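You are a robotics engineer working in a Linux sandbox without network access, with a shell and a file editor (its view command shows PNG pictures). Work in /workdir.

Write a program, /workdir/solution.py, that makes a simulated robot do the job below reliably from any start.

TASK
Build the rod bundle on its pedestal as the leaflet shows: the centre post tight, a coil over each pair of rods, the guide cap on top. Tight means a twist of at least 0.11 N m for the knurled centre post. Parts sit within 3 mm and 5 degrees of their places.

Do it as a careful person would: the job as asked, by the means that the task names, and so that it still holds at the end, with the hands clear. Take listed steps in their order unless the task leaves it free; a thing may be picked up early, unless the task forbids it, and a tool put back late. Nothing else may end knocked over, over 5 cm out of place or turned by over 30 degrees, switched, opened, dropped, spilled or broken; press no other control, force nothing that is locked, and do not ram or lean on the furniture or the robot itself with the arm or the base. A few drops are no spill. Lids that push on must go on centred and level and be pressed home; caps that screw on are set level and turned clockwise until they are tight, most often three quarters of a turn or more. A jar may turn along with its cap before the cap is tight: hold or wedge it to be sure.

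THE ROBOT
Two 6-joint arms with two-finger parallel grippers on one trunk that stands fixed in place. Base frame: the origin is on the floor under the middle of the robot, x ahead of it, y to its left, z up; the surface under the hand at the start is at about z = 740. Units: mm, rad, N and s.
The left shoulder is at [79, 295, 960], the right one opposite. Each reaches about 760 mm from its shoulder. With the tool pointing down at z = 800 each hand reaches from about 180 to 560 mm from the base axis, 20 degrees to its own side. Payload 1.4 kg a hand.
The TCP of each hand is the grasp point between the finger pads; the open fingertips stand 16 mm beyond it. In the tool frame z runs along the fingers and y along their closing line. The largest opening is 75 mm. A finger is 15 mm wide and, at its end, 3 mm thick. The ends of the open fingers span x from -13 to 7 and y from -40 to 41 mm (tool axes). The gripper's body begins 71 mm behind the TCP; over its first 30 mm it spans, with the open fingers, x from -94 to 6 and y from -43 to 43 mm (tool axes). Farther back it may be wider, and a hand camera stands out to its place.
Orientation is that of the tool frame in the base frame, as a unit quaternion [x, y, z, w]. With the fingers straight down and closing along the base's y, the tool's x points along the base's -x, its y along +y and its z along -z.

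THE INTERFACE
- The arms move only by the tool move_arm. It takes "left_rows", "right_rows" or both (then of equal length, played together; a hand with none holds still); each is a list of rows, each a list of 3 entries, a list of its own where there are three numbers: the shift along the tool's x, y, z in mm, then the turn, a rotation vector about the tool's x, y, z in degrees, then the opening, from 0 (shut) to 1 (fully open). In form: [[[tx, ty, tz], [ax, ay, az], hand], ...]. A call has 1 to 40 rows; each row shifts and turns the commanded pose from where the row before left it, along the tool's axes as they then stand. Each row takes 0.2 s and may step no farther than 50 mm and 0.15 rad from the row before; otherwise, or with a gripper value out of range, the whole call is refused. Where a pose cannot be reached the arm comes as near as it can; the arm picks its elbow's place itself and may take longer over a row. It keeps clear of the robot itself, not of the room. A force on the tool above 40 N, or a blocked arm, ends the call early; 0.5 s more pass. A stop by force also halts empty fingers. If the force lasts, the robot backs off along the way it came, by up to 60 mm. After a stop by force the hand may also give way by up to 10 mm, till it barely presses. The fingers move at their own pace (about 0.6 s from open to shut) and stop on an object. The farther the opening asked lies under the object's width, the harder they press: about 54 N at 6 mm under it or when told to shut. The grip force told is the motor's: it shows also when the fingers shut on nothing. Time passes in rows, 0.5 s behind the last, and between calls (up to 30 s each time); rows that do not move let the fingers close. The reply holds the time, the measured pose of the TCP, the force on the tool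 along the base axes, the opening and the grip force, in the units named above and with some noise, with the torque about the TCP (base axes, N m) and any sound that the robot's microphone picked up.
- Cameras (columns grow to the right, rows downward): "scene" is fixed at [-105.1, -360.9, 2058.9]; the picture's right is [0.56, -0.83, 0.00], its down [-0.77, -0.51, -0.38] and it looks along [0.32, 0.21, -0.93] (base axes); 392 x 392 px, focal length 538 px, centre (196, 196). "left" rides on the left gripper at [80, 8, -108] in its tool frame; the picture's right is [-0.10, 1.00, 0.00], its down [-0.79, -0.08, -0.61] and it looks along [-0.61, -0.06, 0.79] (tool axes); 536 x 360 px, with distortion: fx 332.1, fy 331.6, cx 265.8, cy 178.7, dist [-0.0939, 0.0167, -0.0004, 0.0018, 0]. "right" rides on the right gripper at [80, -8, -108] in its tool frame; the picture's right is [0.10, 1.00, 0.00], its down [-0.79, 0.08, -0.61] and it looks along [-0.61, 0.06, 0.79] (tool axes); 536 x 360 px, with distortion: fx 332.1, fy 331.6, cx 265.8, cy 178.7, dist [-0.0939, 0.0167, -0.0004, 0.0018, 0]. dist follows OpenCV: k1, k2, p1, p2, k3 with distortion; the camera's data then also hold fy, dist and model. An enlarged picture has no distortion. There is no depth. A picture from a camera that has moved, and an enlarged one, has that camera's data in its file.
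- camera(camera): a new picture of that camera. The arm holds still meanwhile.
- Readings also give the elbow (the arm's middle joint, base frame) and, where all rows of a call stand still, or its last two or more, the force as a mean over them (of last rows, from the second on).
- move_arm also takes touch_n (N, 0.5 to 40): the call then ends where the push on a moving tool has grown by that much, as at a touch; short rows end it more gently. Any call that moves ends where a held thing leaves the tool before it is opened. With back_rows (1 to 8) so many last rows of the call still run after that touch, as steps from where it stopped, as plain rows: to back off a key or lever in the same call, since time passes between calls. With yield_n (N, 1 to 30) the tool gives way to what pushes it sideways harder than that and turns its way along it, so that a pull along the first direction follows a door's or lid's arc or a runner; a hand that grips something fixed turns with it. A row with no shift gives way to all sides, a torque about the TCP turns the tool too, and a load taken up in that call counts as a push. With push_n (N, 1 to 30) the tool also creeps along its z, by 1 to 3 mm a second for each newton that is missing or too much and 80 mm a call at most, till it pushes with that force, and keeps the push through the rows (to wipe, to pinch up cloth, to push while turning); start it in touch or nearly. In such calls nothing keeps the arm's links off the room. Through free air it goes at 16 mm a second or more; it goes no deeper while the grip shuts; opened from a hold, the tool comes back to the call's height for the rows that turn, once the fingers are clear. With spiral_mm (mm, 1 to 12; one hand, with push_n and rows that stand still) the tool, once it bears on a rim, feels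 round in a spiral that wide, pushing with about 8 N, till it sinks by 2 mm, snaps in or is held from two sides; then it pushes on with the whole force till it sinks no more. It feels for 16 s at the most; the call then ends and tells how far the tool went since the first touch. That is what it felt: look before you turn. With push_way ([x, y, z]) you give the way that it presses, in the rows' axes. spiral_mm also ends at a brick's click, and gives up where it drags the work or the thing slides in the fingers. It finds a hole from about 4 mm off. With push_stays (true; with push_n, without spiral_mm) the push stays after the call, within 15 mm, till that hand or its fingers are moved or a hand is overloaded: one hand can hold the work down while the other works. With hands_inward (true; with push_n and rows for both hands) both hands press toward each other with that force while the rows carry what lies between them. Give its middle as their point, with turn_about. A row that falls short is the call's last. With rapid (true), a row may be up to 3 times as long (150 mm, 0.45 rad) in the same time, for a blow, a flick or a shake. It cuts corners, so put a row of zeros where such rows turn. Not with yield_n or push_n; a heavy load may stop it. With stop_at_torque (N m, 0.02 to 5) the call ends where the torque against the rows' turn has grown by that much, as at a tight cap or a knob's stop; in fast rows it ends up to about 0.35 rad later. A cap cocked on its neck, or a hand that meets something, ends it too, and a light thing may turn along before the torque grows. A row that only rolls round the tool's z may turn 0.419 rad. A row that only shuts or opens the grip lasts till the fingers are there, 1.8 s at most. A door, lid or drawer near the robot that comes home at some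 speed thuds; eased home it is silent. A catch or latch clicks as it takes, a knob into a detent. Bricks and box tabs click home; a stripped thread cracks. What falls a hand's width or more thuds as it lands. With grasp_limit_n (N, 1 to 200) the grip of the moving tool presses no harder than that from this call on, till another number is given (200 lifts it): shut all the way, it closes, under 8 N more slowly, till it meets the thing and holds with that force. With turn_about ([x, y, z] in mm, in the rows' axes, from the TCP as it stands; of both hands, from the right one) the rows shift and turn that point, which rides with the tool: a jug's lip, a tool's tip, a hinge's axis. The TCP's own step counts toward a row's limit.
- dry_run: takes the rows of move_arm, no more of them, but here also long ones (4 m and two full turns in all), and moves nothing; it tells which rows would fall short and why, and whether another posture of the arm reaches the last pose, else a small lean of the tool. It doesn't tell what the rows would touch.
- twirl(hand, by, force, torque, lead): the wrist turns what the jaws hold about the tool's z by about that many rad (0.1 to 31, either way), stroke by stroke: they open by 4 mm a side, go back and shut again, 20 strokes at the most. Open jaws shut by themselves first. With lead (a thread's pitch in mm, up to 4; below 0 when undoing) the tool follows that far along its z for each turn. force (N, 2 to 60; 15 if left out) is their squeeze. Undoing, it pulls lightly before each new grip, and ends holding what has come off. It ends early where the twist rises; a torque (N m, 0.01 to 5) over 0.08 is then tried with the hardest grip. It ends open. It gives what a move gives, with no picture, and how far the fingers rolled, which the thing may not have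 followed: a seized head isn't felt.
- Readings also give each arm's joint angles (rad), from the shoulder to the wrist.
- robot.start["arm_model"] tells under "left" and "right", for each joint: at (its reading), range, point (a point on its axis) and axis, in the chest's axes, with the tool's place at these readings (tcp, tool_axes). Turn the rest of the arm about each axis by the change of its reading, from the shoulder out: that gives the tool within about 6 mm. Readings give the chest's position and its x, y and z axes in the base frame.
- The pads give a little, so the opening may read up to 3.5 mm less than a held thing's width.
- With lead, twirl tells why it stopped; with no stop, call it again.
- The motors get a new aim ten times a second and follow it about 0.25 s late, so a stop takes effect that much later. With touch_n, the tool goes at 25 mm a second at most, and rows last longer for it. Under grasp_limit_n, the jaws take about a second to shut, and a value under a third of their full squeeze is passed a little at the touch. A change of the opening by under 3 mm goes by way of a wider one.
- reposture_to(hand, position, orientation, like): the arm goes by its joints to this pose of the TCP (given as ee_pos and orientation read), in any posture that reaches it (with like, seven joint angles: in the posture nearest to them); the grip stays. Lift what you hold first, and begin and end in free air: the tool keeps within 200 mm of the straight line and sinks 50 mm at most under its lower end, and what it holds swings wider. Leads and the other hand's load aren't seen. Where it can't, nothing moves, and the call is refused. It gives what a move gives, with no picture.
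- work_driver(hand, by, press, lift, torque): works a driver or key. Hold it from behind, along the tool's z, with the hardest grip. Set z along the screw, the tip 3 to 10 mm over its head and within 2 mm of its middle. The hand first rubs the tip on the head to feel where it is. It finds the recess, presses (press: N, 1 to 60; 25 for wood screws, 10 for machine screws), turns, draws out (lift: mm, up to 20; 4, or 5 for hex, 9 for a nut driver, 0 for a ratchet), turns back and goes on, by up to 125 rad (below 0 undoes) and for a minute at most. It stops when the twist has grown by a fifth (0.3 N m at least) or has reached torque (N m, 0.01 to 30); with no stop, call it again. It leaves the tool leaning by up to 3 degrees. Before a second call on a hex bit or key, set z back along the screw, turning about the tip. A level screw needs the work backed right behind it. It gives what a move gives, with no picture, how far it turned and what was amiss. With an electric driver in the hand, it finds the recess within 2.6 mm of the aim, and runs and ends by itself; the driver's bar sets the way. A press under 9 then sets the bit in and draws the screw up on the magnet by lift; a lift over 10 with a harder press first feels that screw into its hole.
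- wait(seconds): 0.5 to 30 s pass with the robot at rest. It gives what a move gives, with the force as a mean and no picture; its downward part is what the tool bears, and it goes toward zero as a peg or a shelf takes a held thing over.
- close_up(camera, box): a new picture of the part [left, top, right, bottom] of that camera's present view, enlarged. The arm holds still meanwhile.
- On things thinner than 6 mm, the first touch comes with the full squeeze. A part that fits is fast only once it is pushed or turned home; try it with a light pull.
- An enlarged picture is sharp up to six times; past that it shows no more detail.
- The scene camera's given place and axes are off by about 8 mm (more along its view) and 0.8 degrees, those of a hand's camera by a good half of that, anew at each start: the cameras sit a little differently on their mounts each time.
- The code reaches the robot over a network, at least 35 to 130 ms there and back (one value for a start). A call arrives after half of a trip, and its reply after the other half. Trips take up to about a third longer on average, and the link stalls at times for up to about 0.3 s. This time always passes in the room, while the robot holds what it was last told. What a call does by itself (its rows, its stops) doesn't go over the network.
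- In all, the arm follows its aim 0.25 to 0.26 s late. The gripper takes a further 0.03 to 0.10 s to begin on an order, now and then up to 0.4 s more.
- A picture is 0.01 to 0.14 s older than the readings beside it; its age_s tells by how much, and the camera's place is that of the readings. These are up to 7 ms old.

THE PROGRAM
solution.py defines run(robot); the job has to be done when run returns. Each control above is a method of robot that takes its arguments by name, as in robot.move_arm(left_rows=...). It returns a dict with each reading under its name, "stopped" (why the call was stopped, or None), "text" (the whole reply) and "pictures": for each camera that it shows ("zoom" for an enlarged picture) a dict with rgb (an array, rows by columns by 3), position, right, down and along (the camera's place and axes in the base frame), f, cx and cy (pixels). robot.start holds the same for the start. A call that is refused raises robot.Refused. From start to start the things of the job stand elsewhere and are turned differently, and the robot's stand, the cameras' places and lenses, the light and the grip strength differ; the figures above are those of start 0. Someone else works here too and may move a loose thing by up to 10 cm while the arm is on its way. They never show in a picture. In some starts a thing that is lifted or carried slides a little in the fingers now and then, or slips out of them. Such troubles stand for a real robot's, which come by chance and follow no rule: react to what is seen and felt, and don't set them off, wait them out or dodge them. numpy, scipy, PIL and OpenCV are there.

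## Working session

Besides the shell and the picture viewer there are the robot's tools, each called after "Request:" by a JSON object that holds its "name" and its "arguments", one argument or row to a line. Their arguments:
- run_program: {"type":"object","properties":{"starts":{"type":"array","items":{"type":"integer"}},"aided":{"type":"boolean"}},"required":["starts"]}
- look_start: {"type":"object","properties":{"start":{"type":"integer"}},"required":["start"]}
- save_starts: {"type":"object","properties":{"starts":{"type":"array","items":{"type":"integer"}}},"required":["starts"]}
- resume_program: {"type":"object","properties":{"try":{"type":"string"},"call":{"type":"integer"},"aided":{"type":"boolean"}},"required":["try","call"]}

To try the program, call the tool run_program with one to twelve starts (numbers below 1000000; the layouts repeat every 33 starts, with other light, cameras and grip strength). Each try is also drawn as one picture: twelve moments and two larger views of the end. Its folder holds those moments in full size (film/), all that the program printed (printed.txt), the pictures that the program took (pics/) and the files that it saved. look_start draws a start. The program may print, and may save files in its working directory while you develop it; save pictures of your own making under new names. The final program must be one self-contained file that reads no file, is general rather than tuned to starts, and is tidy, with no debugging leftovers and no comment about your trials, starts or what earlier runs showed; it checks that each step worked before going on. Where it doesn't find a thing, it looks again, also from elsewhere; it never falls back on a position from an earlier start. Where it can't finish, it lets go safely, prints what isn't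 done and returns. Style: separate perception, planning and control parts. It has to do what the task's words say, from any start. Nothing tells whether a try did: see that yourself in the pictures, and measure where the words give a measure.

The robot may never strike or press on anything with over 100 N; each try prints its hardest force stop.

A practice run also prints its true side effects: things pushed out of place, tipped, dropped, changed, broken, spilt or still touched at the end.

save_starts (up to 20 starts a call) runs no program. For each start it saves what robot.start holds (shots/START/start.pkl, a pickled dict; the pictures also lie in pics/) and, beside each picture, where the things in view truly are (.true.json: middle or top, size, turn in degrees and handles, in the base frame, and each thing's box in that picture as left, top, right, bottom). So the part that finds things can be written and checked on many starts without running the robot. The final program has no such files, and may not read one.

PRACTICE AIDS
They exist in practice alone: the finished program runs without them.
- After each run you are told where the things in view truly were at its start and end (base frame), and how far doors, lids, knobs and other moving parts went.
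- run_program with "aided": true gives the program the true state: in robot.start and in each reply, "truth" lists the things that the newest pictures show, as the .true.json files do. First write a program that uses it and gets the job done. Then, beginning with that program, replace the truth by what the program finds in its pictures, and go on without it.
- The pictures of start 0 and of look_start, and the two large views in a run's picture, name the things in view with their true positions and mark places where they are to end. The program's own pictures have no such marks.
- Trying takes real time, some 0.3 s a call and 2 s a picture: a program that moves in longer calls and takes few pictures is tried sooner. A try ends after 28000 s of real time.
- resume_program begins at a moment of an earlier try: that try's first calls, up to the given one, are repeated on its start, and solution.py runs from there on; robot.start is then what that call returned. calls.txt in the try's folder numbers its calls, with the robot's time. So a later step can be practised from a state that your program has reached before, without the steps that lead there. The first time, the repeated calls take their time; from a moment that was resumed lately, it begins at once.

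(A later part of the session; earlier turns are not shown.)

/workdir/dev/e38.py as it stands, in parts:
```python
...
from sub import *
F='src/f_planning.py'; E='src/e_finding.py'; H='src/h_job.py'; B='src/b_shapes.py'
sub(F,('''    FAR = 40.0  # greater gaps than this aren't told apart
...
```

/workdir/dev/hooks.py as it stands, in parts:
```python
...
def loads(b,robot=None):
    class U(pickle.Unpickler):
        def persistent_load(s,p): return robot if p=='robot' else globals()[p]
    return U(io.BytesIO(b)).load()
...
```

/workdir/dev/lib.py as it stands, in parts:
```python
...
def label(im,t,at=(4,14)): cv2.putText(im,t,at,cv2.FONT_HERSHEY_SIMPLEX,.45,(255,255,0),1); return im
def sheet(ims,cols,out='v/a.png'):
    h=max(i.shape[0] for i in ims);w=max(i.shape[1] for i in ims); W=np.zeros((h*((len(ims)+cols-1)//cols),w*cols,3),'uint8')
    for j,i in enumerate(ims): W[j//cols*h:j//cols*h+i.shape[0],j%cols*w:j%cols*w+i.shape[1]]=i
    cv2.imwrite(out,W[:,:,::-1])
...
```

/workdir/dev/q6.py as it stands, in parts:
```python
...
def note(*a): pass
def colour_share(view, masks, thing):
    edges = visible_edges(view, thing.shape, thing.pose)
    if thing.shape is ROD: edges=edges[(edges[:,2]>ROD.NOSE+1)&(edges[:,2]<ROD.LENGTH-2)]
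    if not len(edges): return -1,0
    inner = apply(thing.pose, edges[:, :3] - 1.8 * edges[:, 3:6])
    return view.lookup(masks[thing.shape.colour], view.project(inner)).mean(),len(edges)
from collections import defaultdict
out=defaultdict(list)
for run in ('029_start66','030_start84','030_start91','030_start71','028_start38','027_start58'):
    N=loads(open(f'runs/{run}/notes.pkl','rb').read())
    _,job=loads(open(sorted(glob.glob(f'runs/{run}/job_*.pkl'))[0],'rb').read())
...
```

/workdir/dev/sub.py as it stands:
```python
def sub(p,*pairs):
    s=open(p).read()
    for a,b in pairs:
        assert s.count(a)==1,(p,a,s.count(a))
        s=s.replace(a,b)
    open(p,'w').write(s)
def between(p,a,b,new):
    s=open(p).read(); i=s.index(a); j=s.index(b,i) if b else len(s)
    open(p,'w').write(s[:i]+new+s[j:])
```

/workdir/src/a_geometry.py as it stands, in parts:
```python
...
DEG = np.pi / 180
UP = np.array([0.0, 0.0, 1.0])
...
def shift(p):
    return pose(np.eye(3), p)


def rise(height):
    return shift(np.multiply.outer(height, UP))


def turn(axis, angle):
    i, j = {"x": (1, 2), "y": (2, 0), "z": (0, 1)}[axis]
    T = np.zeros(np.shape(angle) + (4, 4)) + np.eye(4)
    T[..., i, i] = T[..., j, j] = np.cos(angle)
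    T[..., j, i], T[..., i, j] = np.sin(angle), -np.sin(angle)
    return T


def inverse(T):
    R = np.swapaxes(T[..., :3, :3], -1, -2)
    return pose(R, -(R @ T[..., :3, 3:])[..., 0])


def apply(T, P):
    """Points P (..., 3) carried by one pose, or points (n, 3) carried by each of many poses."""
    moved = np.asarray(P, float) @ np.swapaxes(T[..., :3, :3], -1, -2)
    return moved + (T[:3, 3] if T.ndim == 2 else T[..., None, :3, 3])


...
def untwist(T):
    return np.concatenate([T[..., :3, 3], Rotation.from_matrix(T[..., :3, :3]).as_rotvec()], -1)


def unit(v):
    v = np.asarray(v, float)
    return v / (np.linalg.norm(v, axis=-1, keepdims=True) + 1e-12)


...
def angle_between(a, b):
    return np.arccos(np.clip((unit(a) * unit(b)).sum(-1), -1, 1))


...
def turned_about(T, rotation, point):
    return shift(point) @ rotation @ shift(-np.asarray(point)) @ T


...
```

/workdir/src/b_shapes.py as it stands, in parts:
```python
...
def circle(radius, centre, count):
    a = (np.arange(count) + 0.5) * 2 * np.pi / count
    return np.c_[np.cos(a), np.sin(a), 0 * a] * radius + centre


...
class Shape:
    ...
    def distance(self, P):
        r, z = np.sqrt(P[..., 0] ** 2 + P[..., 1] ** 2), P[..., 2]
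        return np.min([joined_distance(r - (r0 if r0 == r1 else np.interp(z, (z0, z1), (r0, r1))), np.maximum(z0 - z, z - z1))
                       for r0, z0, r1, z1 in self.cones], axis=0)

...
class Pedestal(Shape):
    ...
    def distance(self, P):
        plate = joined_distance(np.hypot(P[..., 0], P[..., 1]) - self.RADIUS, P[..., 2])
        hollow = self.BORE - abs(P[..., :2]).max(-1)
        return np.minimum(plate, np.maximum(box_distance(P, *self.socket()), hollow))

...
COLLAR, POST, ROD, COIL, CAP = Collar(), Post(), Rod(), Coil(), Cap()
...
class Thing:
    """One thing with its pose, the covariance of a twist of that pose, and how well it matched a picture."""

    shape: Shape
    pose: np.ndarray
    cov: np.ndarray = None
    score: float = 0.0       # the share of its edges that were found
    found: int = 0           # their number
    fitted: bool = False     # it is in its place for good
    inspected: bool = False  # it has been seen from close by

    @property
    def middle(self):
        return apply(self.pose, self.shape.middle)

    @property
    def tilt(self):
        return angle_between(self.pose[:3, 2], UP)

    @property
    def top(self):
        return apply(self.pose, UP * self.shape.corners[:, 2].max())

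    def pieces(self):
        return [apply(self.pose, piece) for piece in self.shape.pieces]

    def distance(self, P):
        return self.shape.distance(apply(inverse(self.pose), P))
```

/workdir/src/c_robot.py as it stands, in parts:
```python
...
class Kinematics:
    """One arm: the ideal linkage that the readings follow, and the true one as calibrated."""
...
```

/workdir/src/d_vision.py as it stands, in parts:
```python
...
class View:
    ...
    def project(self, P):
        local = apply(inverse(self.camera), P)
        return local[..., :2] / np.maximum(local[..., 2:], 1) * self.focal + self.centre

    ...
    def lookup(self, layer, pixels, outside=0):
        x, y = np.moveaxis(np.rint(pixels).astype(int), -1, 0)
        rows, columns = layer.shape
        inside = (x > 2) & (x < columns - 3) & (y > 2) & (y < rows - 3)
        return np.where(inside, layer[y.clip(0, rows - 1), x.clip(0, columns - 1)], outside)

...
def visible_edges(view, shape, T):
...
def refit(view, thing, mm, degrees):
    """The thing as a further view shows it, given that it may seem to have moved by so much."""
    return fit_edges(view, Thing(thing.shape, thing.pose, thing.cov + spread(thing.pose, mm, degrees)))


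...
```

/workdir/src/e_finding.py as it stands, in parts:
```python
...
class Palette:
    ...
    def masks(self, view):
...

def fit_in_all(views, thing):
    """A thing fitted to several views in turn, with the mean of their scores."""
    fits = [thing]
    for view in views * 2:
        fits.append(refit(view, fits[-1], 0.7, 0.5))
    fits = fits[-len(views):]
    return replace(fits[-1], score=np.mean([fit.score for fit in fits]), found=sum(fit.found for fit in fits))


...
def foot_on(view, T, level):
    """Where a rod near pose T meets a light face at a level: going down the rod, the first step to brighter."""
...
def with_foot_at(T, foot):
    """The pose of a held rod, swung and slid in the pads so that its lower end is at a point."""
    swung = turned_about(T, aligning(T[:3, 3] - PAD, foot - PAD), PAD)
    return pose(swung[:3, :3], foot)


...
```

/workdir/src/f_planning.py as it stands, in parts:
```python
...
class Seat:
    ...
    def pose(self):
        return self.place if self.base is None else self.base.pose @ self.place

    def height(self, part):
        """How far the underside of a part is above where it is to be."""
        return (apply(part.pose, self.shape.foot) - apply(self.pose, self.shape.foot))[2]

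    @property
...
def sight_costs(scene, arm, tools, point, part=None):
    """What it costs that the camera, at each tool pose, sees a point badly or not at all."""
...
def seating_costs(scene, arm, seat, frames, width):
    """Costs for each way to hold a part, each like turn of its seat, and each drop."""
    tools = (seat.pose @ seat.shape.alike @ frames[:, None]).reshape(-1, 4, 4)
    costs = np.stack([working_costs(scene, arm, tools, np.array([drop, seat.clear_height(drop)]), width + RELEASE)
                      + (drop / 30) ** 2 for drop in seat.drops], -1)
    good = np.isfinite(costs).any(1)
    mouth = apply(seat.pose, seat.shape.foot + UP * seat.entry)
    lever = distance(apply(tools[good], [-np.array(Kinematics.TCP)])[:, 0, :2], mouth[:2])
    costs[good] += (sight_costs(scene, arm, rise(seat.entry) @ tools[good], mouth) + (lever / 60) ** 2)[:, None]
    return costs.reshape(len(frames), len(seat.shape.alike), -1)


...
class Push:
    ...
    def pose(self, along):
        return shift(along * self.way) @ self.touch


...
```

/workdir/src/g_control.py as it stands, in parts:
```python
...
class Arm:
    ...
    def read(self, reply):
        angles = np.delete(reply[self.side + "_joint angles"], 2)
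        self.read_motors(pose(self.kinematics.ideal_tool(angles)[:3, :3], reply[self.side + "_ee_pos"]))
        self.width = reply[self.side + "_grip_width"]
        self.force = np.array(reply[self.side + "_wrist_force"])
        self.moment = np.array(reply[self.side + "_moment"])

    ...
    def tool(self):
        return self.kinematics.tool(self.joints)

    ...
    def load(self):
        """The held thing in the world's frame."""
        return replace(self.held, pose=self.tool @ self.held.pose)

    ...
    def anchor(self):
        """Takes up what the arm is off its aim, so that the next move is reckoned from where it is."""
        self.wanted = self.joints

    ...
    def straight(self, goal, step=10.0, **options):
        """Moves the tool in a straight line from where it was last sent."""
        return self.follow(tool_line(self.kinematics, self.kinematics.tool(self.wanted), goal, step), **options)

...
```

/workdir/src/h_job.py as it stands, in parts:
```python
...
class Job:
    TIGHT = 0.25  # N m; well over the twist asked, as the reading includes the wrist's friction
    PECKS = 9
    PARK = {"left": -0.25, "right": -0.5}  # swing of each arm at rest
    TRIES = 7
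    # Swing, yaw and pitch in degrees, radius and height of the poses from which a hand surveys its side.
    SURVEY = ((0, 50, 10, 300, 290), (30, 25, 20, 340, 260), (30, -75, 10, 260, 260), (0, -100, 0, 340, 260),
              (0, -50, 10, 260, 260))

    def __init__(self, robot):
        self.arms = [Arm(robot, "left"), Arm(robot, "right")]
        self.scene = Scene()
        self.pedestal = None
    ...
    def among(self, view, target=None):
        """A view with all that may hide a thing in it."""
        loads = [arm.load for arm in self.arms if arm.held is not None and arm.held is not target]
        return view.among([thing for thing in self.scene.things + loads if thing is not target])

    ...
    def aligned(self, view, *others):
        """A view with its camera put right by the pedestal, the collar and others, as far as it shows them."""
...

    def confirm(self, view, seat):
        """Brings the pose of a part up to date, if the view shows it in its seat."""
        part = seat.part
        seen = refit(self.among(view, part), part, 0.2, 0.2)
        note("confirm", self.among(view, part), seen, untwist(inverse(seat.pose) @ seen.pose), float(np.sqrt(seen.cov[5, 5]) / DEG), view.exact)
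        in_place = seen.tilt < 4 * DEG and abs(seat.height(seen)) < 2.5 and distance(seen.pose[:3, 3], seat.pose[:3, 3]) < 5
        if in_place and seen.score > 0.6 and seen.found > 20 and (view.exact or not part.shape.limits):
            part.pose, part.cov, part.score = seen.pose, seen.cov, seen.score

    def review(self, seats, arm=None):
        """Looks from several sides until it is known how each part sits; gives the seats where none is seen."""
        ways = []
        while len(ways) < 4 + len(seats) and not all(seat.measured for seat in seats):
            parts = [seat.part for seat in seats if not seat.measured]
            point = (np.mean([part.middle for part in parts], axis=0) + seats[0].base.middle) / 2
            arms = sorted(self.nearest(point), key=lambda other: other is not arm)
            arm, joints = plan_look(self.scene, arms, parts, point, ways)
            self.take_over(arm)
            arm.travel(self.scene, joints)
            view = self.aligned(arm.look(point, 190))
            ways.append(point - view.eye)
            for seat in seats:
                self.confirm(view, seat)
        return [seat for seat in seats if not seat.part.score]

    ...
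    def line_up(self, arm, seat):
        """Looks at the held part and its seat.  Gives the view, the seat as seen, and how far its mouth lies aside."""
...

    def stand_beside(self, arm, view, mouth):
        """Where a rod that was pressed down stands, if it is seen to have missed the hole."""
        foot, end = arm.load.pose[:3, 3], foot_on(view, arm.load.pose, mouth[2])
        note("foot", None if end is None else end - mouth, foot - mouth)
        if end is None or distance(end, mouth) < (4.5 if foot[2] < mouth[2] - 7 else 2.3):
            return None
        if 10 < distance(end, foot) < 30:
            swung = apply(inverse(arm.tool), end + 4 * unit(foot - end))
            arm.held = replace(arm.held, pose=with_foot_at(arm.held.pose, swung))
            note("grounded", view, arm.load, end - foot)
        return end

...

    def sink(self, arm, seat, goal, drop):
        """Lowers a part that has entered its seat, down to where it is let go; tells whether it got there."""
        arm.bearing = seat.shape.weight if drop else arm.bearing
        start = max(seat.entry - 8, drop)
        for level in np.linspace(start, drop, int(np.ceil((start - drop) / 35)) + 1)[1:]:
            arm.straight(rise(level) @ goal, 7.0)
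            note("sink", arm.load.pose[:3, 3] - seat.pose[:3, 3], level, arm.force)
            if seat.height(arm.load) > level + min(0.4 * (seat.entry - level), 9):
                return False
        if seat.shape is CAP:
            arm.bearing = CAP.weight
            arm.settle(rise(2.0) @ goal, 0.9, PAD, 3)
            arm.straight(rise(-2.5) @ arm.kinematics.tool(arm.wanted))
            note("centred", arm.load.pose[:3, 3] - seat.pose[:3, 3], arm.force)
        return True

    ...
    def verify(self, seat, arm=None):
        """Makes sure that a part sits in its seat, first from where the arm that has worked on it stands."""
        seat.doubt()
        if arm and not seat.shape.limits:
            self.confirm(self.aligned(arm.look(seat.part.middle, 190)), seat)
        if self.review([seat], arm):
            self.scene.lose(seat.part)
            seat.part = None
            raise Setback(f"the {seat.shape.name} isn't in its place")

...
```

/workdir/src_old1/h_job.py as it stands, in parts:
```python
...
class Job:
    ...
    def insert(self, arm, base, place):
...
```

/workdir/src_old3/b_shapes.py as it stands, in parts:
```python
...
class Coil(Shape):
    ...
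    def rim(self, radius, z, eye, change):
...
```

```bash
cd /workdir; for r in 84 91; do echo == $r; grep -v " see: \| tip: \|stock\| held: \|confirm\|checkpoint\|foot:\|above\|sink\|turn:" runs/030_start$r/printed.txt | awk -F'[][ ]' '$2>=140 || /Setback/' | cut -c1-130; done
```

```text
== 84
[143 256s] tighten: [ 0. 10. 17. 15. 19. 23. 35.]
[152 276s] rack: rack [444.1 194.8 756.7] tilt 0.1 sc 1.00/77
[152 276s] grasp: left cost 5.6 w 7/31 pitch 20 h 82 rod [425.2 136.7 809.8] tilt 0.0 sc 0.00/0
[159 290s] closed: 3.17 6.80 [ 2.  -0.   2.1 -0.   0.3  0. ]
[161 292s] place: rod [458.1 -24.6 785.8] 8 3.92
[164 299s] peck: [ 0.6 -1.7 -9.5] [ 5.3 -3.7  1.7]
[170 304s] grasp: left cost 5.2 w 7/31 pitch 20 h 82 rod [469.2 139.1 809.8] tilt 0.0 sc 0.00/0
[175 315s] closed: 1.79 6.60 [ 2.2  0.9  3.3  0.2  0.3 -0.1]
[177 318s] place: rod [439.  -42.7 785.6] 8 3.95
[180 326s] peck: [-0.1 -1.8 -6.2] [-3.8  4.3 -0.1]
[186 331s] grasp: left cost 8.1 w 7/31 pitch 30 h 82 rod [418.9 250.5 809.7] tilt 0.0 sc 0.00/0
[191 343s] closed: 1.10 6.70 [-0.9  1.   0.4  0.   0.1 -0.2]
[193 345s] place: rod [458.7  -5.1 786. ] 8 6.61
[196 354s] peck: [ 2.5 -0.3 -0.7] [-3.   2.6  4.9]
[197 354s] miss: [2.3 1.7 0. ] -0.63 False False
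[198 356s] peck: [ 1.1 -1.3 -6.6] [ 4.5 -2.6  1.6]
[204 361s] grasp: left cost 7.6 w 7/31 pitch 20 h 100 rod [423.1 174.6 809.8] tilt 0.0 sc 0.00/0
[211 372s] closed: 2.59 7.00 [ 1.7  1.8  0.5  0.  -0.  -0.2]
[213 374s] place: rod [419.4 -42.1 785.6] 8 5.39
[216 383s] peck: [ 0.1 -0.2 -0.7] [ 4.3 -5.   6.4]
[218 384s] more: [-0.8  0.6 -0.7] [ 3.9 -4.   7.3]
[219 384s] miss: [-1.1  1.1 -0. ] 0.68 True False
[220 387s] peck: [ 0.9 -1.   0.3] [ 4.8 -4.9  6.2]
[222 388s] more: [-1.6 -0.2 -1.1] [ 4.1 -3.8  6.5]
[223 388s] miss: [-1.7 -0.1 -0. ] -0.26 True False
[224 390s] peck: [ 1.5 -2.5 -0.3] [ 4.8 -5.6  6.7]
[225 390s] miss: [ 6.9 -0.5  0. ] 0.44 False False
[226 393s] peck: [-10.6   1.8  -1.8] [-1.9  1.8  3.5]
[227 393s] miss: [-3.9  0.3  0. ] -0.08 False False
[228 395s] peck: [-2.7 -2.7 -1.5] [-1.9  1.9  2.2]
[229 395s] miss: [ 0.2 -1.5  0. ] 0.09 False False
[230 398s] peck: [-3.  -0.5 -2.2] [ 1.3 -2.9  3.1]
[232 399s] more: [-3.6 -1.1 -2.3] [ 3.1 -4.4  8.1]
[233 399s] miss: [-5.6  0.5 -0. ] 0.18 True False
[234 402s] peck: [ 3.  -1.3 -1.2] [-2.4  2.4  3.4]
[235 402s] miss: [10.2 -3.3  0. ] -0.56 False False
[236 403s] place: rod [419.4 -42.1 785.6] 8 5.81
[239 407s] peck: [-2.1  0.4 -2.6] [-2.8  1.5  0.7]
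[240 407s] miss: [-2.5  0.2  0. ] 0.11 False False
[241 409s] peck: [ 1.2 -0.5 -2.1] [ 0.6 -0.9 -0.2]
[243 410s] more: [ 1.2 -0.1 -7.5] [ 0.7 -1.9  0.4]
[249 415s] grasp: left cost 4.9 w 7/31 pitch 20 h 100 rod [421.  212.6 809.7] tilt 0.0 sc 0.00/0
[256 425s] closed: 2.07 6.30 [-0.1 -0.9  0.1  0.2 -0.1  0.2]
[258 427s] place: rod [440.6  14.  786.2] 8 3.60
[261 435s] peck: [ 0.8 -1.6 -9.6] [ 3.3 -1.   0.3]
[267 440s] grasp: left cost 4.9 w 7/31 pitch 20 h 100 rod [467.1 177.  809.7] tilt 0.0 sc 0.00/0
[274 451s] closed: 3.02 6.80 [ 1.9 -0.2  2.  -0.   0.2 -0.1]
[276 453s] place: rod [401.4 -23.  785.8] 8 3.09
[279 462s] peck: [ 1.1 -0.6 -8.4] [-5.4  4.7 -0.5]
[285 466s] grasp: left cost 6.0 w 7/31 pitch 20 h 100 rod [465.  215.  809.7] tilt 0.0 sc 0.00/0
[292 478s] closed: 2.10 6.70 [-1.   0.7  0.3  0.1 -0.2  0. ]
[294 480s] place: rod [421.1  14.6 786.2] 8 5.10
[297 488s] peck: [  0.3  -0.6 -11.6] [ 3.5 -3.   1.9]
[303 493s] grasp: left cost 5.9 w 7/31 pitch 20 h 100 rod [462.9 252.9 809.7] tilt 0.0 sc 0.00/0
[310 504s] closed: 2.94 6.70 [-0.1  2.   1.8 -0.2 -0.1 -0.4]
[312 507s] place: rod [401.9  -3.4 786. ] 8 5.31
[315 518s] peck: [  1.4  -1.4 -11.9] [ 5.6 -3.3  3.4]
[323 528s] inspect: coil [379.5 456.8 758.4] tilt 0.9 sc 1.00/60
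[323 528s] grasp: left cost 10.0 w 20/44 pitch 30 h 7 coil [379.5 456.8 758.4] tilt 0.9 sc 1.00/67
[330 536s] closed: 1.55 19.20 [-0.3  2.7 -0.4 -0.3 -0.2  0.1]
[332 538s] place: coil [458.4 -15.2 822.9] 48 8.33
[335 549s] peck: [  1.8   2.3 -13.5] [ 6.1 -4.3  1.7]
[344 576s] inspect: coil [470.3 318.2 749.3] tilt 92.9 sc 1.00/76
[344 576s] grasp: left cost 102.7 w 39/63 pitch 90 h -0 coil [470.3 318.2 749.3] tilt 92.9 sc 1.00/76
[350 598s] closed: 0.93 38.60 [ 0.9  0.5  1.2  0.1 -0.3 -0.3]
[358 625s] search: 
[360 641s] inspect: coil [682.  240.3 753.3] tilt 81.2 sc 0.30/23
[360 641s] inspect: coil [677.5 240.7 757. ] tilt 0.5 sc 1.00/76
[360 641s] grasp: left cost 12.6 w 39/63 pitch 40 h 7 coil [677.5 240.7 757. ] tilt 0.5 sc 1.00/75
[365 651s] closed: 1.01 38.20 [ 0.4  0.9  1.3 -0.1  0.  -0.1]
[367 653s] place: coil [429.2 -42.8 822.6] 72 10.27
[370 662s] peck: [-0.4  3.4 -7.3] [ 1.2 -0.5 -0.9]
[378 696s] inspect: coil [526.   92.8 753.7] tilt 95.0 sc 0.51/39
[378 696s] inspect: coil [529.7  89.8 749.1] tilt 90.5 sc 0.97/74
[378 696s] grasp: left cost 22.6 w 39/63 pitch -60 h 2 coil [529.7  89.8 749.1] tilt 90.5 sc 0.97/48
[384 713s] closed: 0.90 38.40 [ 0.3  1.2  1.1 -0.2 -0.2 -0. ]
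[386 716s] place: coil [430.8  14.  823.2] 24 17.90
[389 733s] peck: [ -1.6  -0.6 -13.6] [1.3 0.2 0.7]
[399 764s] inspect: coil [248.5  71.7 756.6] tilt 88.7 sc 0.41/31
[399 764s] inspect: coil [248.4  73.1 749.7] tilt 89.5 sc 0.95/72
[400 771s] grasp: left cost 14.8 w 39/63 pitch -110 h -1 coil [248.4  73.1 749.7] tilt 89.5 sc 0.95/59
[407 781s] closed: 1.36 38.30 [ 0.6 -0.8 -0.2 -0.1  0.3 -0.3]
[409 784s] place: coil [401.6 -13.6 822.9] 32 11.33
[412 793s] peck: [ -2.1   1.3 -11.2] [-0.9  1.6  0.3]
[422 814s] inspect: cap [ 277.4 -241.3  755.7] tilt 0.2 sc 0.93/240
[422 814s] grasp: right cost 3.1 w 24/48 pitch 20 h 16 cap [ 277.4 -241.3  755.7] tilt 0.2 sc 0.93/237
[427 821s] closed: 1.25 22.80 [ 0.   1.1 -0.7  0.  -0.3 -0. ]
[429 823s] place: cap [430.  -15.2 897.9] 0 1.52
[432 832s] peck: [-2.5 -2.6 -3.9] [3.2 2.6 1.1]
[433 833s] more: [ -1.8  -2.3 -11.8] [-0.7 -0.4  0.7]
[438 837s] centred: [ 1.5 -1.4  3.6] [-1.8 -0.6 -0.4]
[450 862s] final: coil [ 1.2 -0.4 -0. ] -0.23
[451 866s] push: right 2.62 [0. 1. 0.] 1.28 [ 0.2  0.5 -0.8] [-1.   0.  -0.3]
[459 877s] pushed: [-0.2 -0.3 -0.5] [-4.5 -2.7  1.9]
[465 887s] final: coil [-1.6  0.9 -0. ] 1.92
[465 887s] final: coil [ 1.4  1.6 -0. ] -2.80
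[465 887s] final: coil [ 1.7 -1.  -0. ] 0.52
[465 887s] final: cap [ 0.6 -1.3  0. ] -0.12
real 1465 sim 890.6 calls 466 {'move_arm': 1155, 'close_up': 120}
== 91
[177 301s] tighten: [   0.    15.    22.   974.  1661.6 2463.7]
[185 318s] rack: rack [553.6 144.4 756.8] tilt 0.1 sc 1.00/83
[185 318s] grasp: right cost 8.9 w 7/31 pitch 40 h 64 rod [534.8  86.3 809.8] tilt 0.0 sc 0.00/0
[192 331s] closed: 7.42 6.80 [7.3 0.1 2.4 0.1 1.  0.6]
[194 334s] place: rod [564.8 -75.4 785.9] 8 5.16
[197 341s] peck: [1.  0.6 1.1] [5.4 1.2 4.6]
[198 341s] grounded: rod [564.  -75.6 864.2] tilt 7.1 sc 0.89/42 [ 3.1 13.5 -0.3]
[198 341s] miss: [ 3.1 10.9  0. ] -0.76 False False
[199 342s] place: rod [564.8 -75.4 785.9] 8 4.44
[202 346s] peck: [ 2.3  0.2 -1.6] [7.2 0.8 7.4]
[204 347s] more: [ 2.4  1.5 -1.3] [3. 0. 9.]
[205 347s] miss: [ 1.3  1.2 -0. ] -0.49 True False
[206 350s] peck: [  0.1  -2.6 -12.1] [2.4 0.9 0.6]
[212 355s] grasp: right cost 9.5 w 7/23 pitch 40 h 64 rod [532.7 124.2 809.8] tilt 0.0 sc 0.00/0
[220 369s] closed: 2.79 6.40 [0.6 0.6 0.5 0.1 0.2 0.3]
[222 372s] place: rod [545.7 -93.5 785.6] 8 5.08
[225 380s] peck: [ 0.5 -0.9 -9.2] [0.9 0.4 2.2]
[233 392s] grasp: left cost 14.4 w 7/31 pitch 50 h 64 rod [528.4 200.1 809.7] tilt 0.0 sc 0.00/0
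[238 399s] closed: 1.89 6.60 [-1.   0.2 -1.2  0.1 -0.2  0. ]
[240 401s] place: rod [565.4 -55.9 786. ] 8 12.03
[243 410s] peck: [-2.4 -0.  -8.8] [ 4.2 -2.   0.4]
[251 422s] grasp: right cost 10.4 w 7/31 pitch 50 h 64 rod [530.5 162.1 809.7] tilt 0.0 sc 0.00/0
[258 435s] closed: 1.89 6.40 [ 1.6 -0.   1.1  0.  -0.  -0. ]
[260 437s] place: rod [526.2 -92.9 785.6] 8 7.12
[263 446s] peck: [ -0.7  -0.7 -10.6] [-1.3 -0.9  0.8]
[271 459s] grasp: left cost 9.1 w 7/31 pitch 40 h 64 rod [572.3 202.5 809.8] tilt 0.0 sc 0.00/0
[276 468s] closed: 0.87 6.80 [ 0.4 -0.9  0.3  0.3 -0.   0. ]
[278 470s] place: rod [547.3 -36.8 786.1] 8 6.10
[281 479s] peck: [-0.8 -0.9 -9.7] [-5.5  2.9  1.1]
[287 483s] grasp: left cost 9.0 w 7/31 pitch 40 h 64 rod [574.5 164.6 809.8] tilt 0.0 sc 0.00/0
[295 496s] closed: 0.97 6.60 [-0.3 -0.3 -0.7  0.2  0.2 -0.2]
[297 498s] place: rod [508.1 -73.8 785.7] 8 6.04
[300 508s] peck: [-0.7 -3.2 -7.7] [-0.9  0.9  1.5]
[308 520s] grasp: right cost 11.1 w 7/31 pitch 50 h 64 rod [578.7  88.7 809.8] tilt 0.0 sc 0.00/0
[315 534s] closed: 2.04 6.30 [ 0.   1.5  0.3  0.3 -0.4 -0.1]
[317 536s] place: rod [527.8 -36.2 786.1] 0 7.95
[320 545s] peck: [-1.1 -0.8 -8.8] [1.1 1.1 0.3]
[328 557s] grasp: left cost 15.4 w 7/31 pitch 40 h 100 rod [576.6 126.7 809.8] tilt 0.0 sc 0.00/0
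[335 566s] closed: 3.31 6.50 [ 2.7 -1.5 -0.2 -0.   0.5  0.2]
[337 568s] place: rod [508.7 -54.2 785.9] 8 12.58
[340 578s] peck: [ 0.9 -0.4 -0.8] [ 8.2 -5.5  4.2]
[342 579s] more: [ 1.7 -1.2 -1.2] [ 6.1 -2.8  6.9]
[343 579s] miss: [ 2.8 -2.3 -0. ] -0.11 True False
[344 582s] peck: [-0.6 -0.5 -6.6] [-8.2  3.3 -2.1]
[353 596s] inspect: coil [396.   11.3 756.2] tilt 0.5 sc 1.00/76
[353 596s] grasp: right cost 11.7 w 39/63 pitch 40 h 7 coil [396.   11.3 756.2] tilt 0.5 sc 1.00/59
[358 606s] closed: 0.62 38.30 [ 0.6 -0.6  0.  -0.1  0.1 -0.1]
[360 609s] place: coil [565.  -66.  822.9] 72 10.12
[363 617s] peck: [ -2.6   0.8 -10.6] [-5.8 -3.5 -2.5]
[373 636s] inspect: coil [446.6  95.1 764.7] tilt 0.8 sc 0.97/74
[373 636s] grasp: right cost 9.4 w 20/44 pitch 30 h 7 coil [446.6  95.1 764.7] tilt 0.8 sc 0.97/60
[379 644s] closed: 1.92 18.90 [ 2.1  0.2  1.  -0.   0.2 -0.1]
[381 646s] place: coil [535.8 -93.5 822.6] 56 7.85
[384 655s] peck: [-2.7 -0.7 -6.3] [6.6 3.5 1.5]
[394 674s] inspect: coil [592.3 378.5 757.9] tilt 0.9 sc 1.00/76
[396 678s] inspect: coil [369.  263.6 756.6] tilt 0.4 sc 1.00/76
[396 678s] grasp: left cost 16.1 w 20/44 pitch 50 h 7 coil [369.  263.6 756.6] tilt 0.4 sc 1.00/76
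[402 686s] closed: 0.58 19.10 [ 0.  -0.4  0.4  0.1 -0.1  0. ]
[404 688s] place: coil [537.5 -36.8 823.1] 72 11.72
[407 696s] peck: [-0.5  0.6 -7.5] [ 1.8 -2.3  1.3]
[413 707s] grasp: left cost 14.6 w 39/63 pitch 40 h 2 coil [592.3 378.5 757.9] tilt 0.9 sc 1.00/76
[418 718s] closed: 0.92 38.40 [ 0.2  1.   0.8 -0.3 -0.6  0.2]
[420 720s] place: coil [508.3 -64.3 822.8] 56 9.85
[423 730s] peck: [  0.    1.1 -11.8] [ 3.4 -4.3  0.3]
[435 750s] inspect: cap [ 584.7 -336.4  764.5] tilt 0.7 sc 0.94/235
[435 750s] grasp: right cost 3.8 w 24/48 pitch 30 h 16 cap [ 584.7 -336.4  764.5] tilt 0.7 sc 0.94/234
[442 758s] closed: 2.24 22.80 [-0.9  1.5  1.5 -0.2 -0.3 -0.2]
[444 761s] place: cap [536.4 -65.8 897.9] 0 2.27
[447 770s] peck: [-3.1 -2.2 -8.2] [2.  0.3 0.6]
[452 774s] centred: [0.4 0.7 2. ] [-2.7 -0.1  0.3]
[457 783s] push: right 1.73 [ 1.  -0.2  0. ] 2.04 [ 0.5 -0.1 -0.8] [-0.7  0.6 -0.5]
[465 794s] pushed: [-0.1  0.6 -0.6] [-3.6 -2.8 -0.3]
[478 825s] final: coil [0.4 1.1 0. ] 3.07
[478 825s] final: coil [-0.6 -0.8 -0. ] -0.02
[478 825s] final: coil [-0.9  1.6 -0. ] -2.71
[478 825s] final: coil [ 0.9 -1.2 -0. ] 1.17
[478 825s] final: cap [1.6 0.4 0. ] -0.27
real 1327 sim 828.5 calls 479 {'move_arm': 1104, 'close_up': 117}
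```

```bash
cd /workdir; grep " held: \|foot:\|peck\|more" runs/030_start84/printed.txt | awk -F'[][ ]' '$2>=214 && $2<=245' | cut -c1-130; cat > dev/q7.py <<'EOF'
exec(open('/workdir/dev/lib.py').read())
run=sys.argv[1]; lo,hi=map(int,sys.argv[2].split('-'))
N=[n for n in loads(open(run+'/notes.pkl','rb').read()) if lo<=n[1]<=hi and n[0]=='held']
start,log=pickle.load(open(run+'/log.pkl','rb'))
ims=[]
for tag,n,v,th,*_ in N[:15]:
    foot=apply(th.pose,th.shape.foot+UP*8); c=v.project(foot); s=3
    im=cv2.resize((255*(np.clip(v.image,0,255)/255.)**.7).astype('uint8'),None,fx=s,fy=s,interpolation=cv2.INTER_CUBIC)
    for p in v.project(apply(th.pose,circle(3.7,(0,0,0),20))): cv2.circle(im,tuple(int(x) for x in (p+.5)*s),1,(0,255,0),-1)
    im=np.pad(im,((200,200),(200,200),(0,0))); x,y=(c*s+200).astype(int)
    ims.append(label(im[y-170:y+170,x-150:x+150].copy(),f'{n} {th.score:.2f} t{th.tilt/DEG:.1f}'))
    tr=[t for t in log[n-1][2]['truth'] if 'tipped' in t['name']]; t=min(tr,key=lambda t:distance(t['centre'],th.middle))
    print(n,th.middle.round(1),t['centre'],t['tilt'])
sheet(ims,5)
EOF
python dev/q7.py runs/030_start84 214-245
```

```text
[215 381s] held: rod [423.7 -39.6 891.4] tilt 0.8 sc 0.90/66 [ 0.  -0.1  0.3  0.  -0.   0. ]
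[216 383s] peck: [ 0.1 -0.2 -0.7] [ 4.3 -5.   6.4]
[217 383s] held: rod [420.9 -40.  865. ] tilt 0.9 sc 0.79/61 [-0.   0.   0.2 -0.1  0.8  0.4]
[217 383s] foot: [-1.6  0.9  0. ] [-1.   0.9 -0. ]
[218 384s] more: [-0.8  0.6 -0.7] [ 3.9 -4.   7.3]
[219 384s] held: rod [420.7 -39.8 864.5] tilt 0.8 sc 0.83/64 [-0.1  0.   0.2 -0.1  0.   0.2]
[220 387s] peck: [ 0.9 -1.   0.3] [ 4.8 -4.9  6.2]
[221 387s] held: rod [421.9 -41.8 865.2] tilt 1.6 sc 0.91/69 [-0.1 -0.   0.2  0.1  0.7 -0.4]
[221 387s] foot: [-1.8 -0.5  0. ] [-1.1 -0.5 -0.2]
[222 388s] more: [-1.6 -0.2 -1.1] [ 4.1 -3.8  6.5]
[223 388s] held: rod [421.3 -41.1 864.4] tilt 1.5 sc 0.84/65 [-0.3 -0.   0.2  0.   0.2 -0.1]
[224 390s] peck: [ 1.5 -2.5 -0.3] [ 4.8 -5.6  6.7]
[225 390s] held: rod [423.6 -42.7 863.5] tilt 3.6 sc 0.85/66 [-0.9 -0.   1.3 -0.   1.9  0.2]
[225 390s] foot: [ 7.  -1.6  0. ] [-0.6 -0.9 -1.3]
[226 393s] peck: [-10.6   1.8  -1.8] [-1.9  1.8  3.5]
[227 393s] held: rod [414.1 -40.3 863.2] tilt 4.0 sc 0.88/68 [-0.1 -0.1  0.3  0.   0.   0.1]
[227 393s] foot: [-2.9  1.5  0. ] [-10.1   2.1  -1.6]
[228 395s] peck: [-2.7 -2.7 -1.5] [-1.9  1.9  2.2]
[229 395s] held: rod [420.6 -44.2 863.6] tilt 3.7 sc 0.82/65 [-0.1  0.   0.1 -0.   0.2  0. ]
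[229 395s] foot: [-1.7 -1.8  0. ] [-3.2 -1.7 -1.5]
[230 398s] peck: [-3.  -0.5 -2.2] [ 1.3 -2.9  3.1]
[231 398s] held: rod [420.5 -42.9 863.1] tilt 3.8 sc 0.91/64 [-0. -0.  0.  0.  0.  0.]
[231 398s] foot: [-2. -1.  0.] [-3.8 -0.9 -1.6]
[232 399s] more: [-3.6 -1.1 -2.3] [ 3.1 -4.4  8.1]
[233 399s] held: rod [420.3 -42.7 862.8] tilt 3.7 sc 0.92/60 [-0.1  0.   0.  -0.  -0.1 -0. ]
[234 402s] peck: [ 3.  -1.3 -1.2] [-2.4  2.4  3.4]
[235 402s] held: rod [430.8 -42.7 863.6] tilt 2.9 sc 0.92/67 [ 0.  -0.  -0.2  0.2 -6.6 -0.7]
[235 402s] foot: [ 9.6 -1.   0. ] [13.9 -1.3 -1. ]
[238 405s] held: rod [418.1 -42.2 882.7] tilt 2.1 sc 0.93/70 [ 0.3  0.1 -0.3 -0.1  1.6 -0.1]
[239 407s] peck: [-2.1  0.4 -2.6] [-2.8  1.5  0.7]
[240 407s] held: rod [419.4 -42.3 863.8] tilt 0.3 sc 0.95/70 [-0.1 -0.   0.1  0.  -0.1 -0.1]
[240 407s] foot: [-2.5  0.2  0. ] [-1.3 -0.3 -1.2]
[241 409s] peck: [ 1.2 -0.5 -2.1] [ 0.6 -0.9 -0.2]
[242 409s] held: rod [421.4 -42.  863.3] tilt 0.3 sc 0.95/57 [ 0.1 -0.  -0.1  0.  -0.1 -0. ]
[242 409s] foot: [-1.7  1.1  0. ] [ 0.5  0.3 -2.4]
[243 410s] more: [ 1.2 -0.1 -7.5] [ 0.7 -1.9  0.4]
[244 410s] held: rod [421.7 -42.1 858.3] tilt 0.1 sc 0.93/55 [ 0.1  0.  -0.2 -0.  -0.2 -0. ]
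215 [423.7 -39.6 891.4] [424.0, -38.0, 892.0] 1
217 [420.9 -40.  865. ] [422.0, -38.0, 866.0] 0
219 [420.7 -39.8 864.5] [422.0, -38.0, 866.0] 0
221 [421.9 -41.8 865.2] [424.0, -40.0, 866.0] 0
223 [421.3 -41.1 864.4] [423.0, -39.0, 866.0] 0
225 [423.6 -42.7 863.5] [426.0, -40.0, 866.0] 0
227 [414.1 -40.3 863.2] [417.0, -37.0, 866.0] 0
229 [420.6 -44.2 863.6] [423.0, -41.0, 866.0] 0
231 [420.5 -42.9 863.1] [423.0, -40.0, 866.0] 0
233 [420.3 -42.7 862.8] [423.0, -40.0, 866.0] 0
235 [430.8 -42.7 863.6] [429.0, -40.0, 866.0] 0
238 [418.1 -42.2 882.7] [417.0, -39.0, 884.0] 3
240 [419.4 -42.3 863.8] [418.0, -39.0, 866.0] 2
242 [421.4 -42.  863.3] [420.0, -38.0, 864.0] 2
244 [421.7 -42.1 858.3] [421.0, -39.0, 860.0] 2
```

View /workdir/v/a.png

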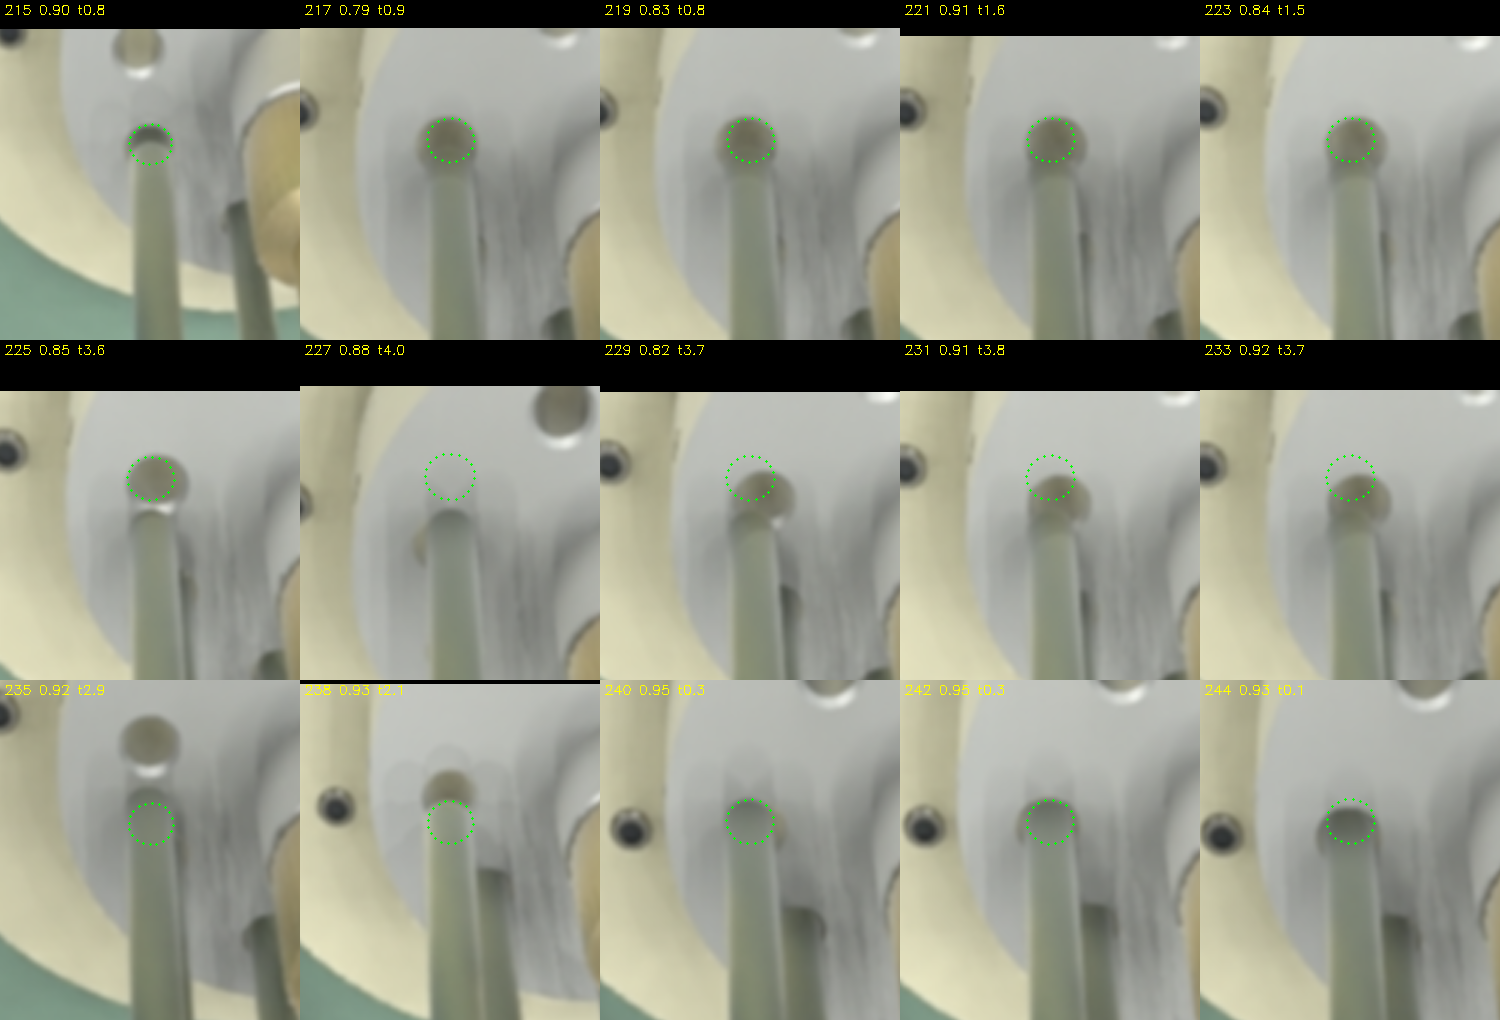

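```bash
cd /workdir; cat > dev/e39.py <<'EOF'
import sys; sys.path.insert(0,'dev')
from sub import *
F='src/f_planning.py'; E='src/e_finding.py'; H='src/h_job.py'; B='src/b_shapes.py'
sub(F,('''    def height(self, part):
        """How far the underside of a part is above where it is to be."""
        return (apply(part.pose, self.shape.foot) - apply(self.pose, self.shape.foot))[2]
''','''    @property
    def mouth(self):
        """Where the middle of the part's underside is when it first meets the seat."""
        return apply(self.pose, self.shape.foot + UP * self.entry)

    def height(self, part):
        """How far the underside of a part is above where it is to be."""
        return (apply(part.pose, self.shape.foot) - apply(self.pose, self.shape.foot))[2]

    def depth(self, part):
        """How far a part has gone in."""
        return self.entry - self.height(part)
'''),
('''    mouth = apply(seat.pose, seat.shape.foot + UP * seat.entry)
    lever = distance(apply(tools[good], [-np.array(Kinematics.TCP)])[:, 0, :2], mouth[:2])
    costs[good] += (sight_costs(scene, arm, rise(seat.entry) @ tools[good], mouth) + (lever / 60) ** 2)[:, None]
''','''    lever = distance(apply(tools[good], [-np.array(Kinematics.TCP)])[:, 0, :2], seat.mouth[:2])
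    costs[good] += (sight_costs(scene, arm, rise(seat.entry) @ tools[good], seat.mouth) + (lever / 60) ** 2)[:, None]
'''))
sub(E,('''def fit_in_all(views''','''def colour_share(view, masks, thing):
    """The share of a thing's visible outline that has its colour just inside; of a rod, only the nose counts."""
    edges = visible_edges(view, thing.shape, thing.pose)
    if thing.shape is ROD:
        edges = edges[(edges[:, 2] > ROD.NOSE + 1) & (edges[:, 2] < ROD.LENGTH - 2)]
    inside = view.project(apply(thing.pose, edges[:, :3] - 1.8 * edges[:, 3:6]))
    return view.lookup(masks[thing.shape.colour], inside).sum() / max(len(edges), 1)


def fit_in_all(views'''))
sub(H,('''    def confirm(self, view, seat):
        """Brings the pose of a part up to date, if the view shows it in its seat."""
        part = seat.part
        seen = refit(self.among(view, part), part, 0.2, 0.2)
        note("confirm", self.among(view, part), seen, untwist(inverse(seat.pose) @ seen.pose), float(np.sqrt(seen.cov[5, 5]) / DEG), view.exact)
        in_place = seen.tilt < 4 * DEG and abs(seat.height(seen)) < 2.5 and distance(seen.pose[:3, 3], seat.pose[:3, 3]) < 5
        if in_place and seen.score > 0.6 and seen.found > 20 and (view.exact or not part.shape.limits):
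            part.pose, part.cov, part.score = seen.pose, seen.cov, seen.score
''','''    def confirm(self, arm, view, seat):
        """Brings the pose of a part up to date, if a hand's view shows it in its seat."""
        part, view = seat.part, self.among(view, seat.part)
        seen = refit(view, part, 0.2, 0.2)
        note("confirm", view, seen, untwist(inverse(seat.pose) @ seen.pose), float(np.sqrt(seen.cov[5, 5]) / DEG), view.exact, float(colour_share(view, arm.palette.masks(view), seen)))
        in_place = seen.tilt < 4 * DEG and abs(seat.height(seen)) < 2.5 and distance(seen.pose[:3, 3], seat.pose[:3, 3]) < 5
        plain = seen.score > 0.6 and seen.found > 20 and colour_share(view, arm.palette.masks(view), seen) > 0.22
        if in_place and plain and (view.exact or not part.shape.limits):
            part.pose, part.cov, part.score = seen.pose, seen.cov, seen.score
'''),
('self.confirm(view, seat)','self.confirm(arm, view, seat)'),
('self.confirm(self.aligned(','self.confirm(arm, self.aligned('),
('''        mouth = apply(seat.pose, seat.shape.foot + UP * seat.entry)
        points = np.vstack([*arm.load.pieces(), circle(40, mouth, 12), circle(40, mouth - 30 * UP, 12)])
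''','''        points = np.vstack([*arm.load.pieces(), circle(40, seat.mouth, 12), circle(40, seat.mouth - 30 * UP, 12)])
'''))
between(H,'    def stand_beside','    def sink','''    def rod_foot(self, arm, view, mouth):
        """Where a rod that was pressed down stands, and whether that is plainly beside the hole."""
        foot, end = arm.load.pose[:3, 3], foot_on(view, arm.load.pose, mouth[2])
        note("foot", None if end is None else end - mouth, foot - mouth)
        if end is None:
            return None, False
        beside = distance(end, mouth) > (4.5 if foot[2] < mouth[2] - 7 else 2.3)
        if beside and 10 < distance(end, foot) < 30:
            swung = apply(inverse(arm.tool), end + 4 * unit(foot - end))
            arm.held = replace(arm.held, pose=with_foot_at(arm.held.pose, swung))
            note("grounded", view, arm.load, end - foot)
        away = unit((mouth - view.eye) * (1, 1, 0))
        if distance(end, mouth) < 4.5 and -2.3 < (end - mouth) @ away < 0.5:
            # A rod just beyond the hole can't be told from the hole, and seems to end at its near rim.
            end = end + (3 - (end - mouth) @ away) * away
        return end, beside

    def enter(self, arm, seat):
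        """Pecks with the held part until it sinks into its seat; a look at each miss corrects the aim.

        Gives the seat as it was last seen and the pose of the tool for it, or nothing."""
        before, is_rod = arm.load, seat.shape is ROD
        view, seen, aside = self.line_up(arm, seat)
        aim = shift(aside) @ rise(seat.entry) @ seen.pose @ inverse(arm.held.pose)
        lowest = aim[2, 3] - 10
        arm.anchor()
        for peck in range(self.PECKS):
            if distance(arm.load.middle, before.middle) > 5 or angle_between(arm.load.pose[:3, 2], before.pose[:3, 2]) > 4 * DEG:
                break
            arm.peck(aim)
            note("peck", arm.load.pose[:3, 3] - (rise(seat.entry) @ seen.pose)[:3, 3], arm.force)
            before = arm.load
            if is_rod or seen.depth(arm.load) < 2.5:
                view, seen, aside = self.line_up(arm, seat)
            in_air = seen.depth(arm.load) < -2.5 and arm.tool[2, 3] < aim[2, 3] - 3
            end, beside = self.rod_foot(arm, view, seen.mouth) if is_rod and not in_air else (None, False)
            if not beside and (-2 if is_rod else 2.5) < seen.depth(arm.load) < self.INSIDE:
                arm.straight(rise(-10.0) @ aim)
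                note("more", arm.load.pose[:3, 3] - (rise(seat.entry) @ seen.pose)[:3, 3], arm.force)
                before = arm.load
                if is_rod or seen.depth(arm.load) < self.INSIDE:
                    view, seen, aside = self.line_up(arm, seat)
            foot = apply(arm.load.pose, seat.shape.foot)
            miss = ((foot if end is None else end) - seen.mouth - aside) * (1, 1, 0)
            centred = seat.shape is POST and np.linalg.norm(miss) < 1.3
            if not beside and seen.depth(arm.load) > self.INSIDE - 1.5 * centred:
                return seen, shift(-aside / 2) @ rise(-seat.entry) @ aim
            if in_air:
                aim = rise(max(-4.0, lowest - aim[2, 3])) @ aim
            stray = 0.7 * np.sqrt(max(peck - 1, 0)) * turn("z", 2.4 * peck)[:3, 0]
            yaw = untwist(inverse(arm.load.pose) @ seen.pose)[5]
            note("miss", miss, yaw / DEG, beside, in_air)
            aim = shift(stray - miss) @ turned_about(aim, turn("z", yaw), foot)
        return None, None

''')
sub(H,('''    PECKS = 9
''','''    PECKS = 9
    INSIDE = 5.0  # a part that has gone so deep has found its seat
'''))
EOF
python dev/e39.py; cat dev/r3.py; ls runs/030_start71
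```

```text
def upgrade(job):
    job.scene.gone=[]; job.ways=[]
    job.seats={COLLAR:[job.collar_seat],ROD:job.rods,COIL:job.coils}
    for s in job.coils:
        if s.part: s.part.fitted=True
def run(robot):
    t0=time.time(); robot,job=begin(robot,'/workdir/runs/022_start29/job_321.pkl'); upgrade(job)
    try:
        for seat in job.coils[1:]: job.persist(job.fit,seat); checkpoint(job)
        job.mount(CAP); checkpoint(job)
        job.persist(job.look_over)
        job.persist(job.leave)
    except Exception: traceback.print_exc(file=sys.stdout)
    finish(robot,t0)
calls.txt
film
film.png
job_53.pkl
job_74.pkl
log.pkl
notes.pkl
pics
printed.txt
solution.py
```

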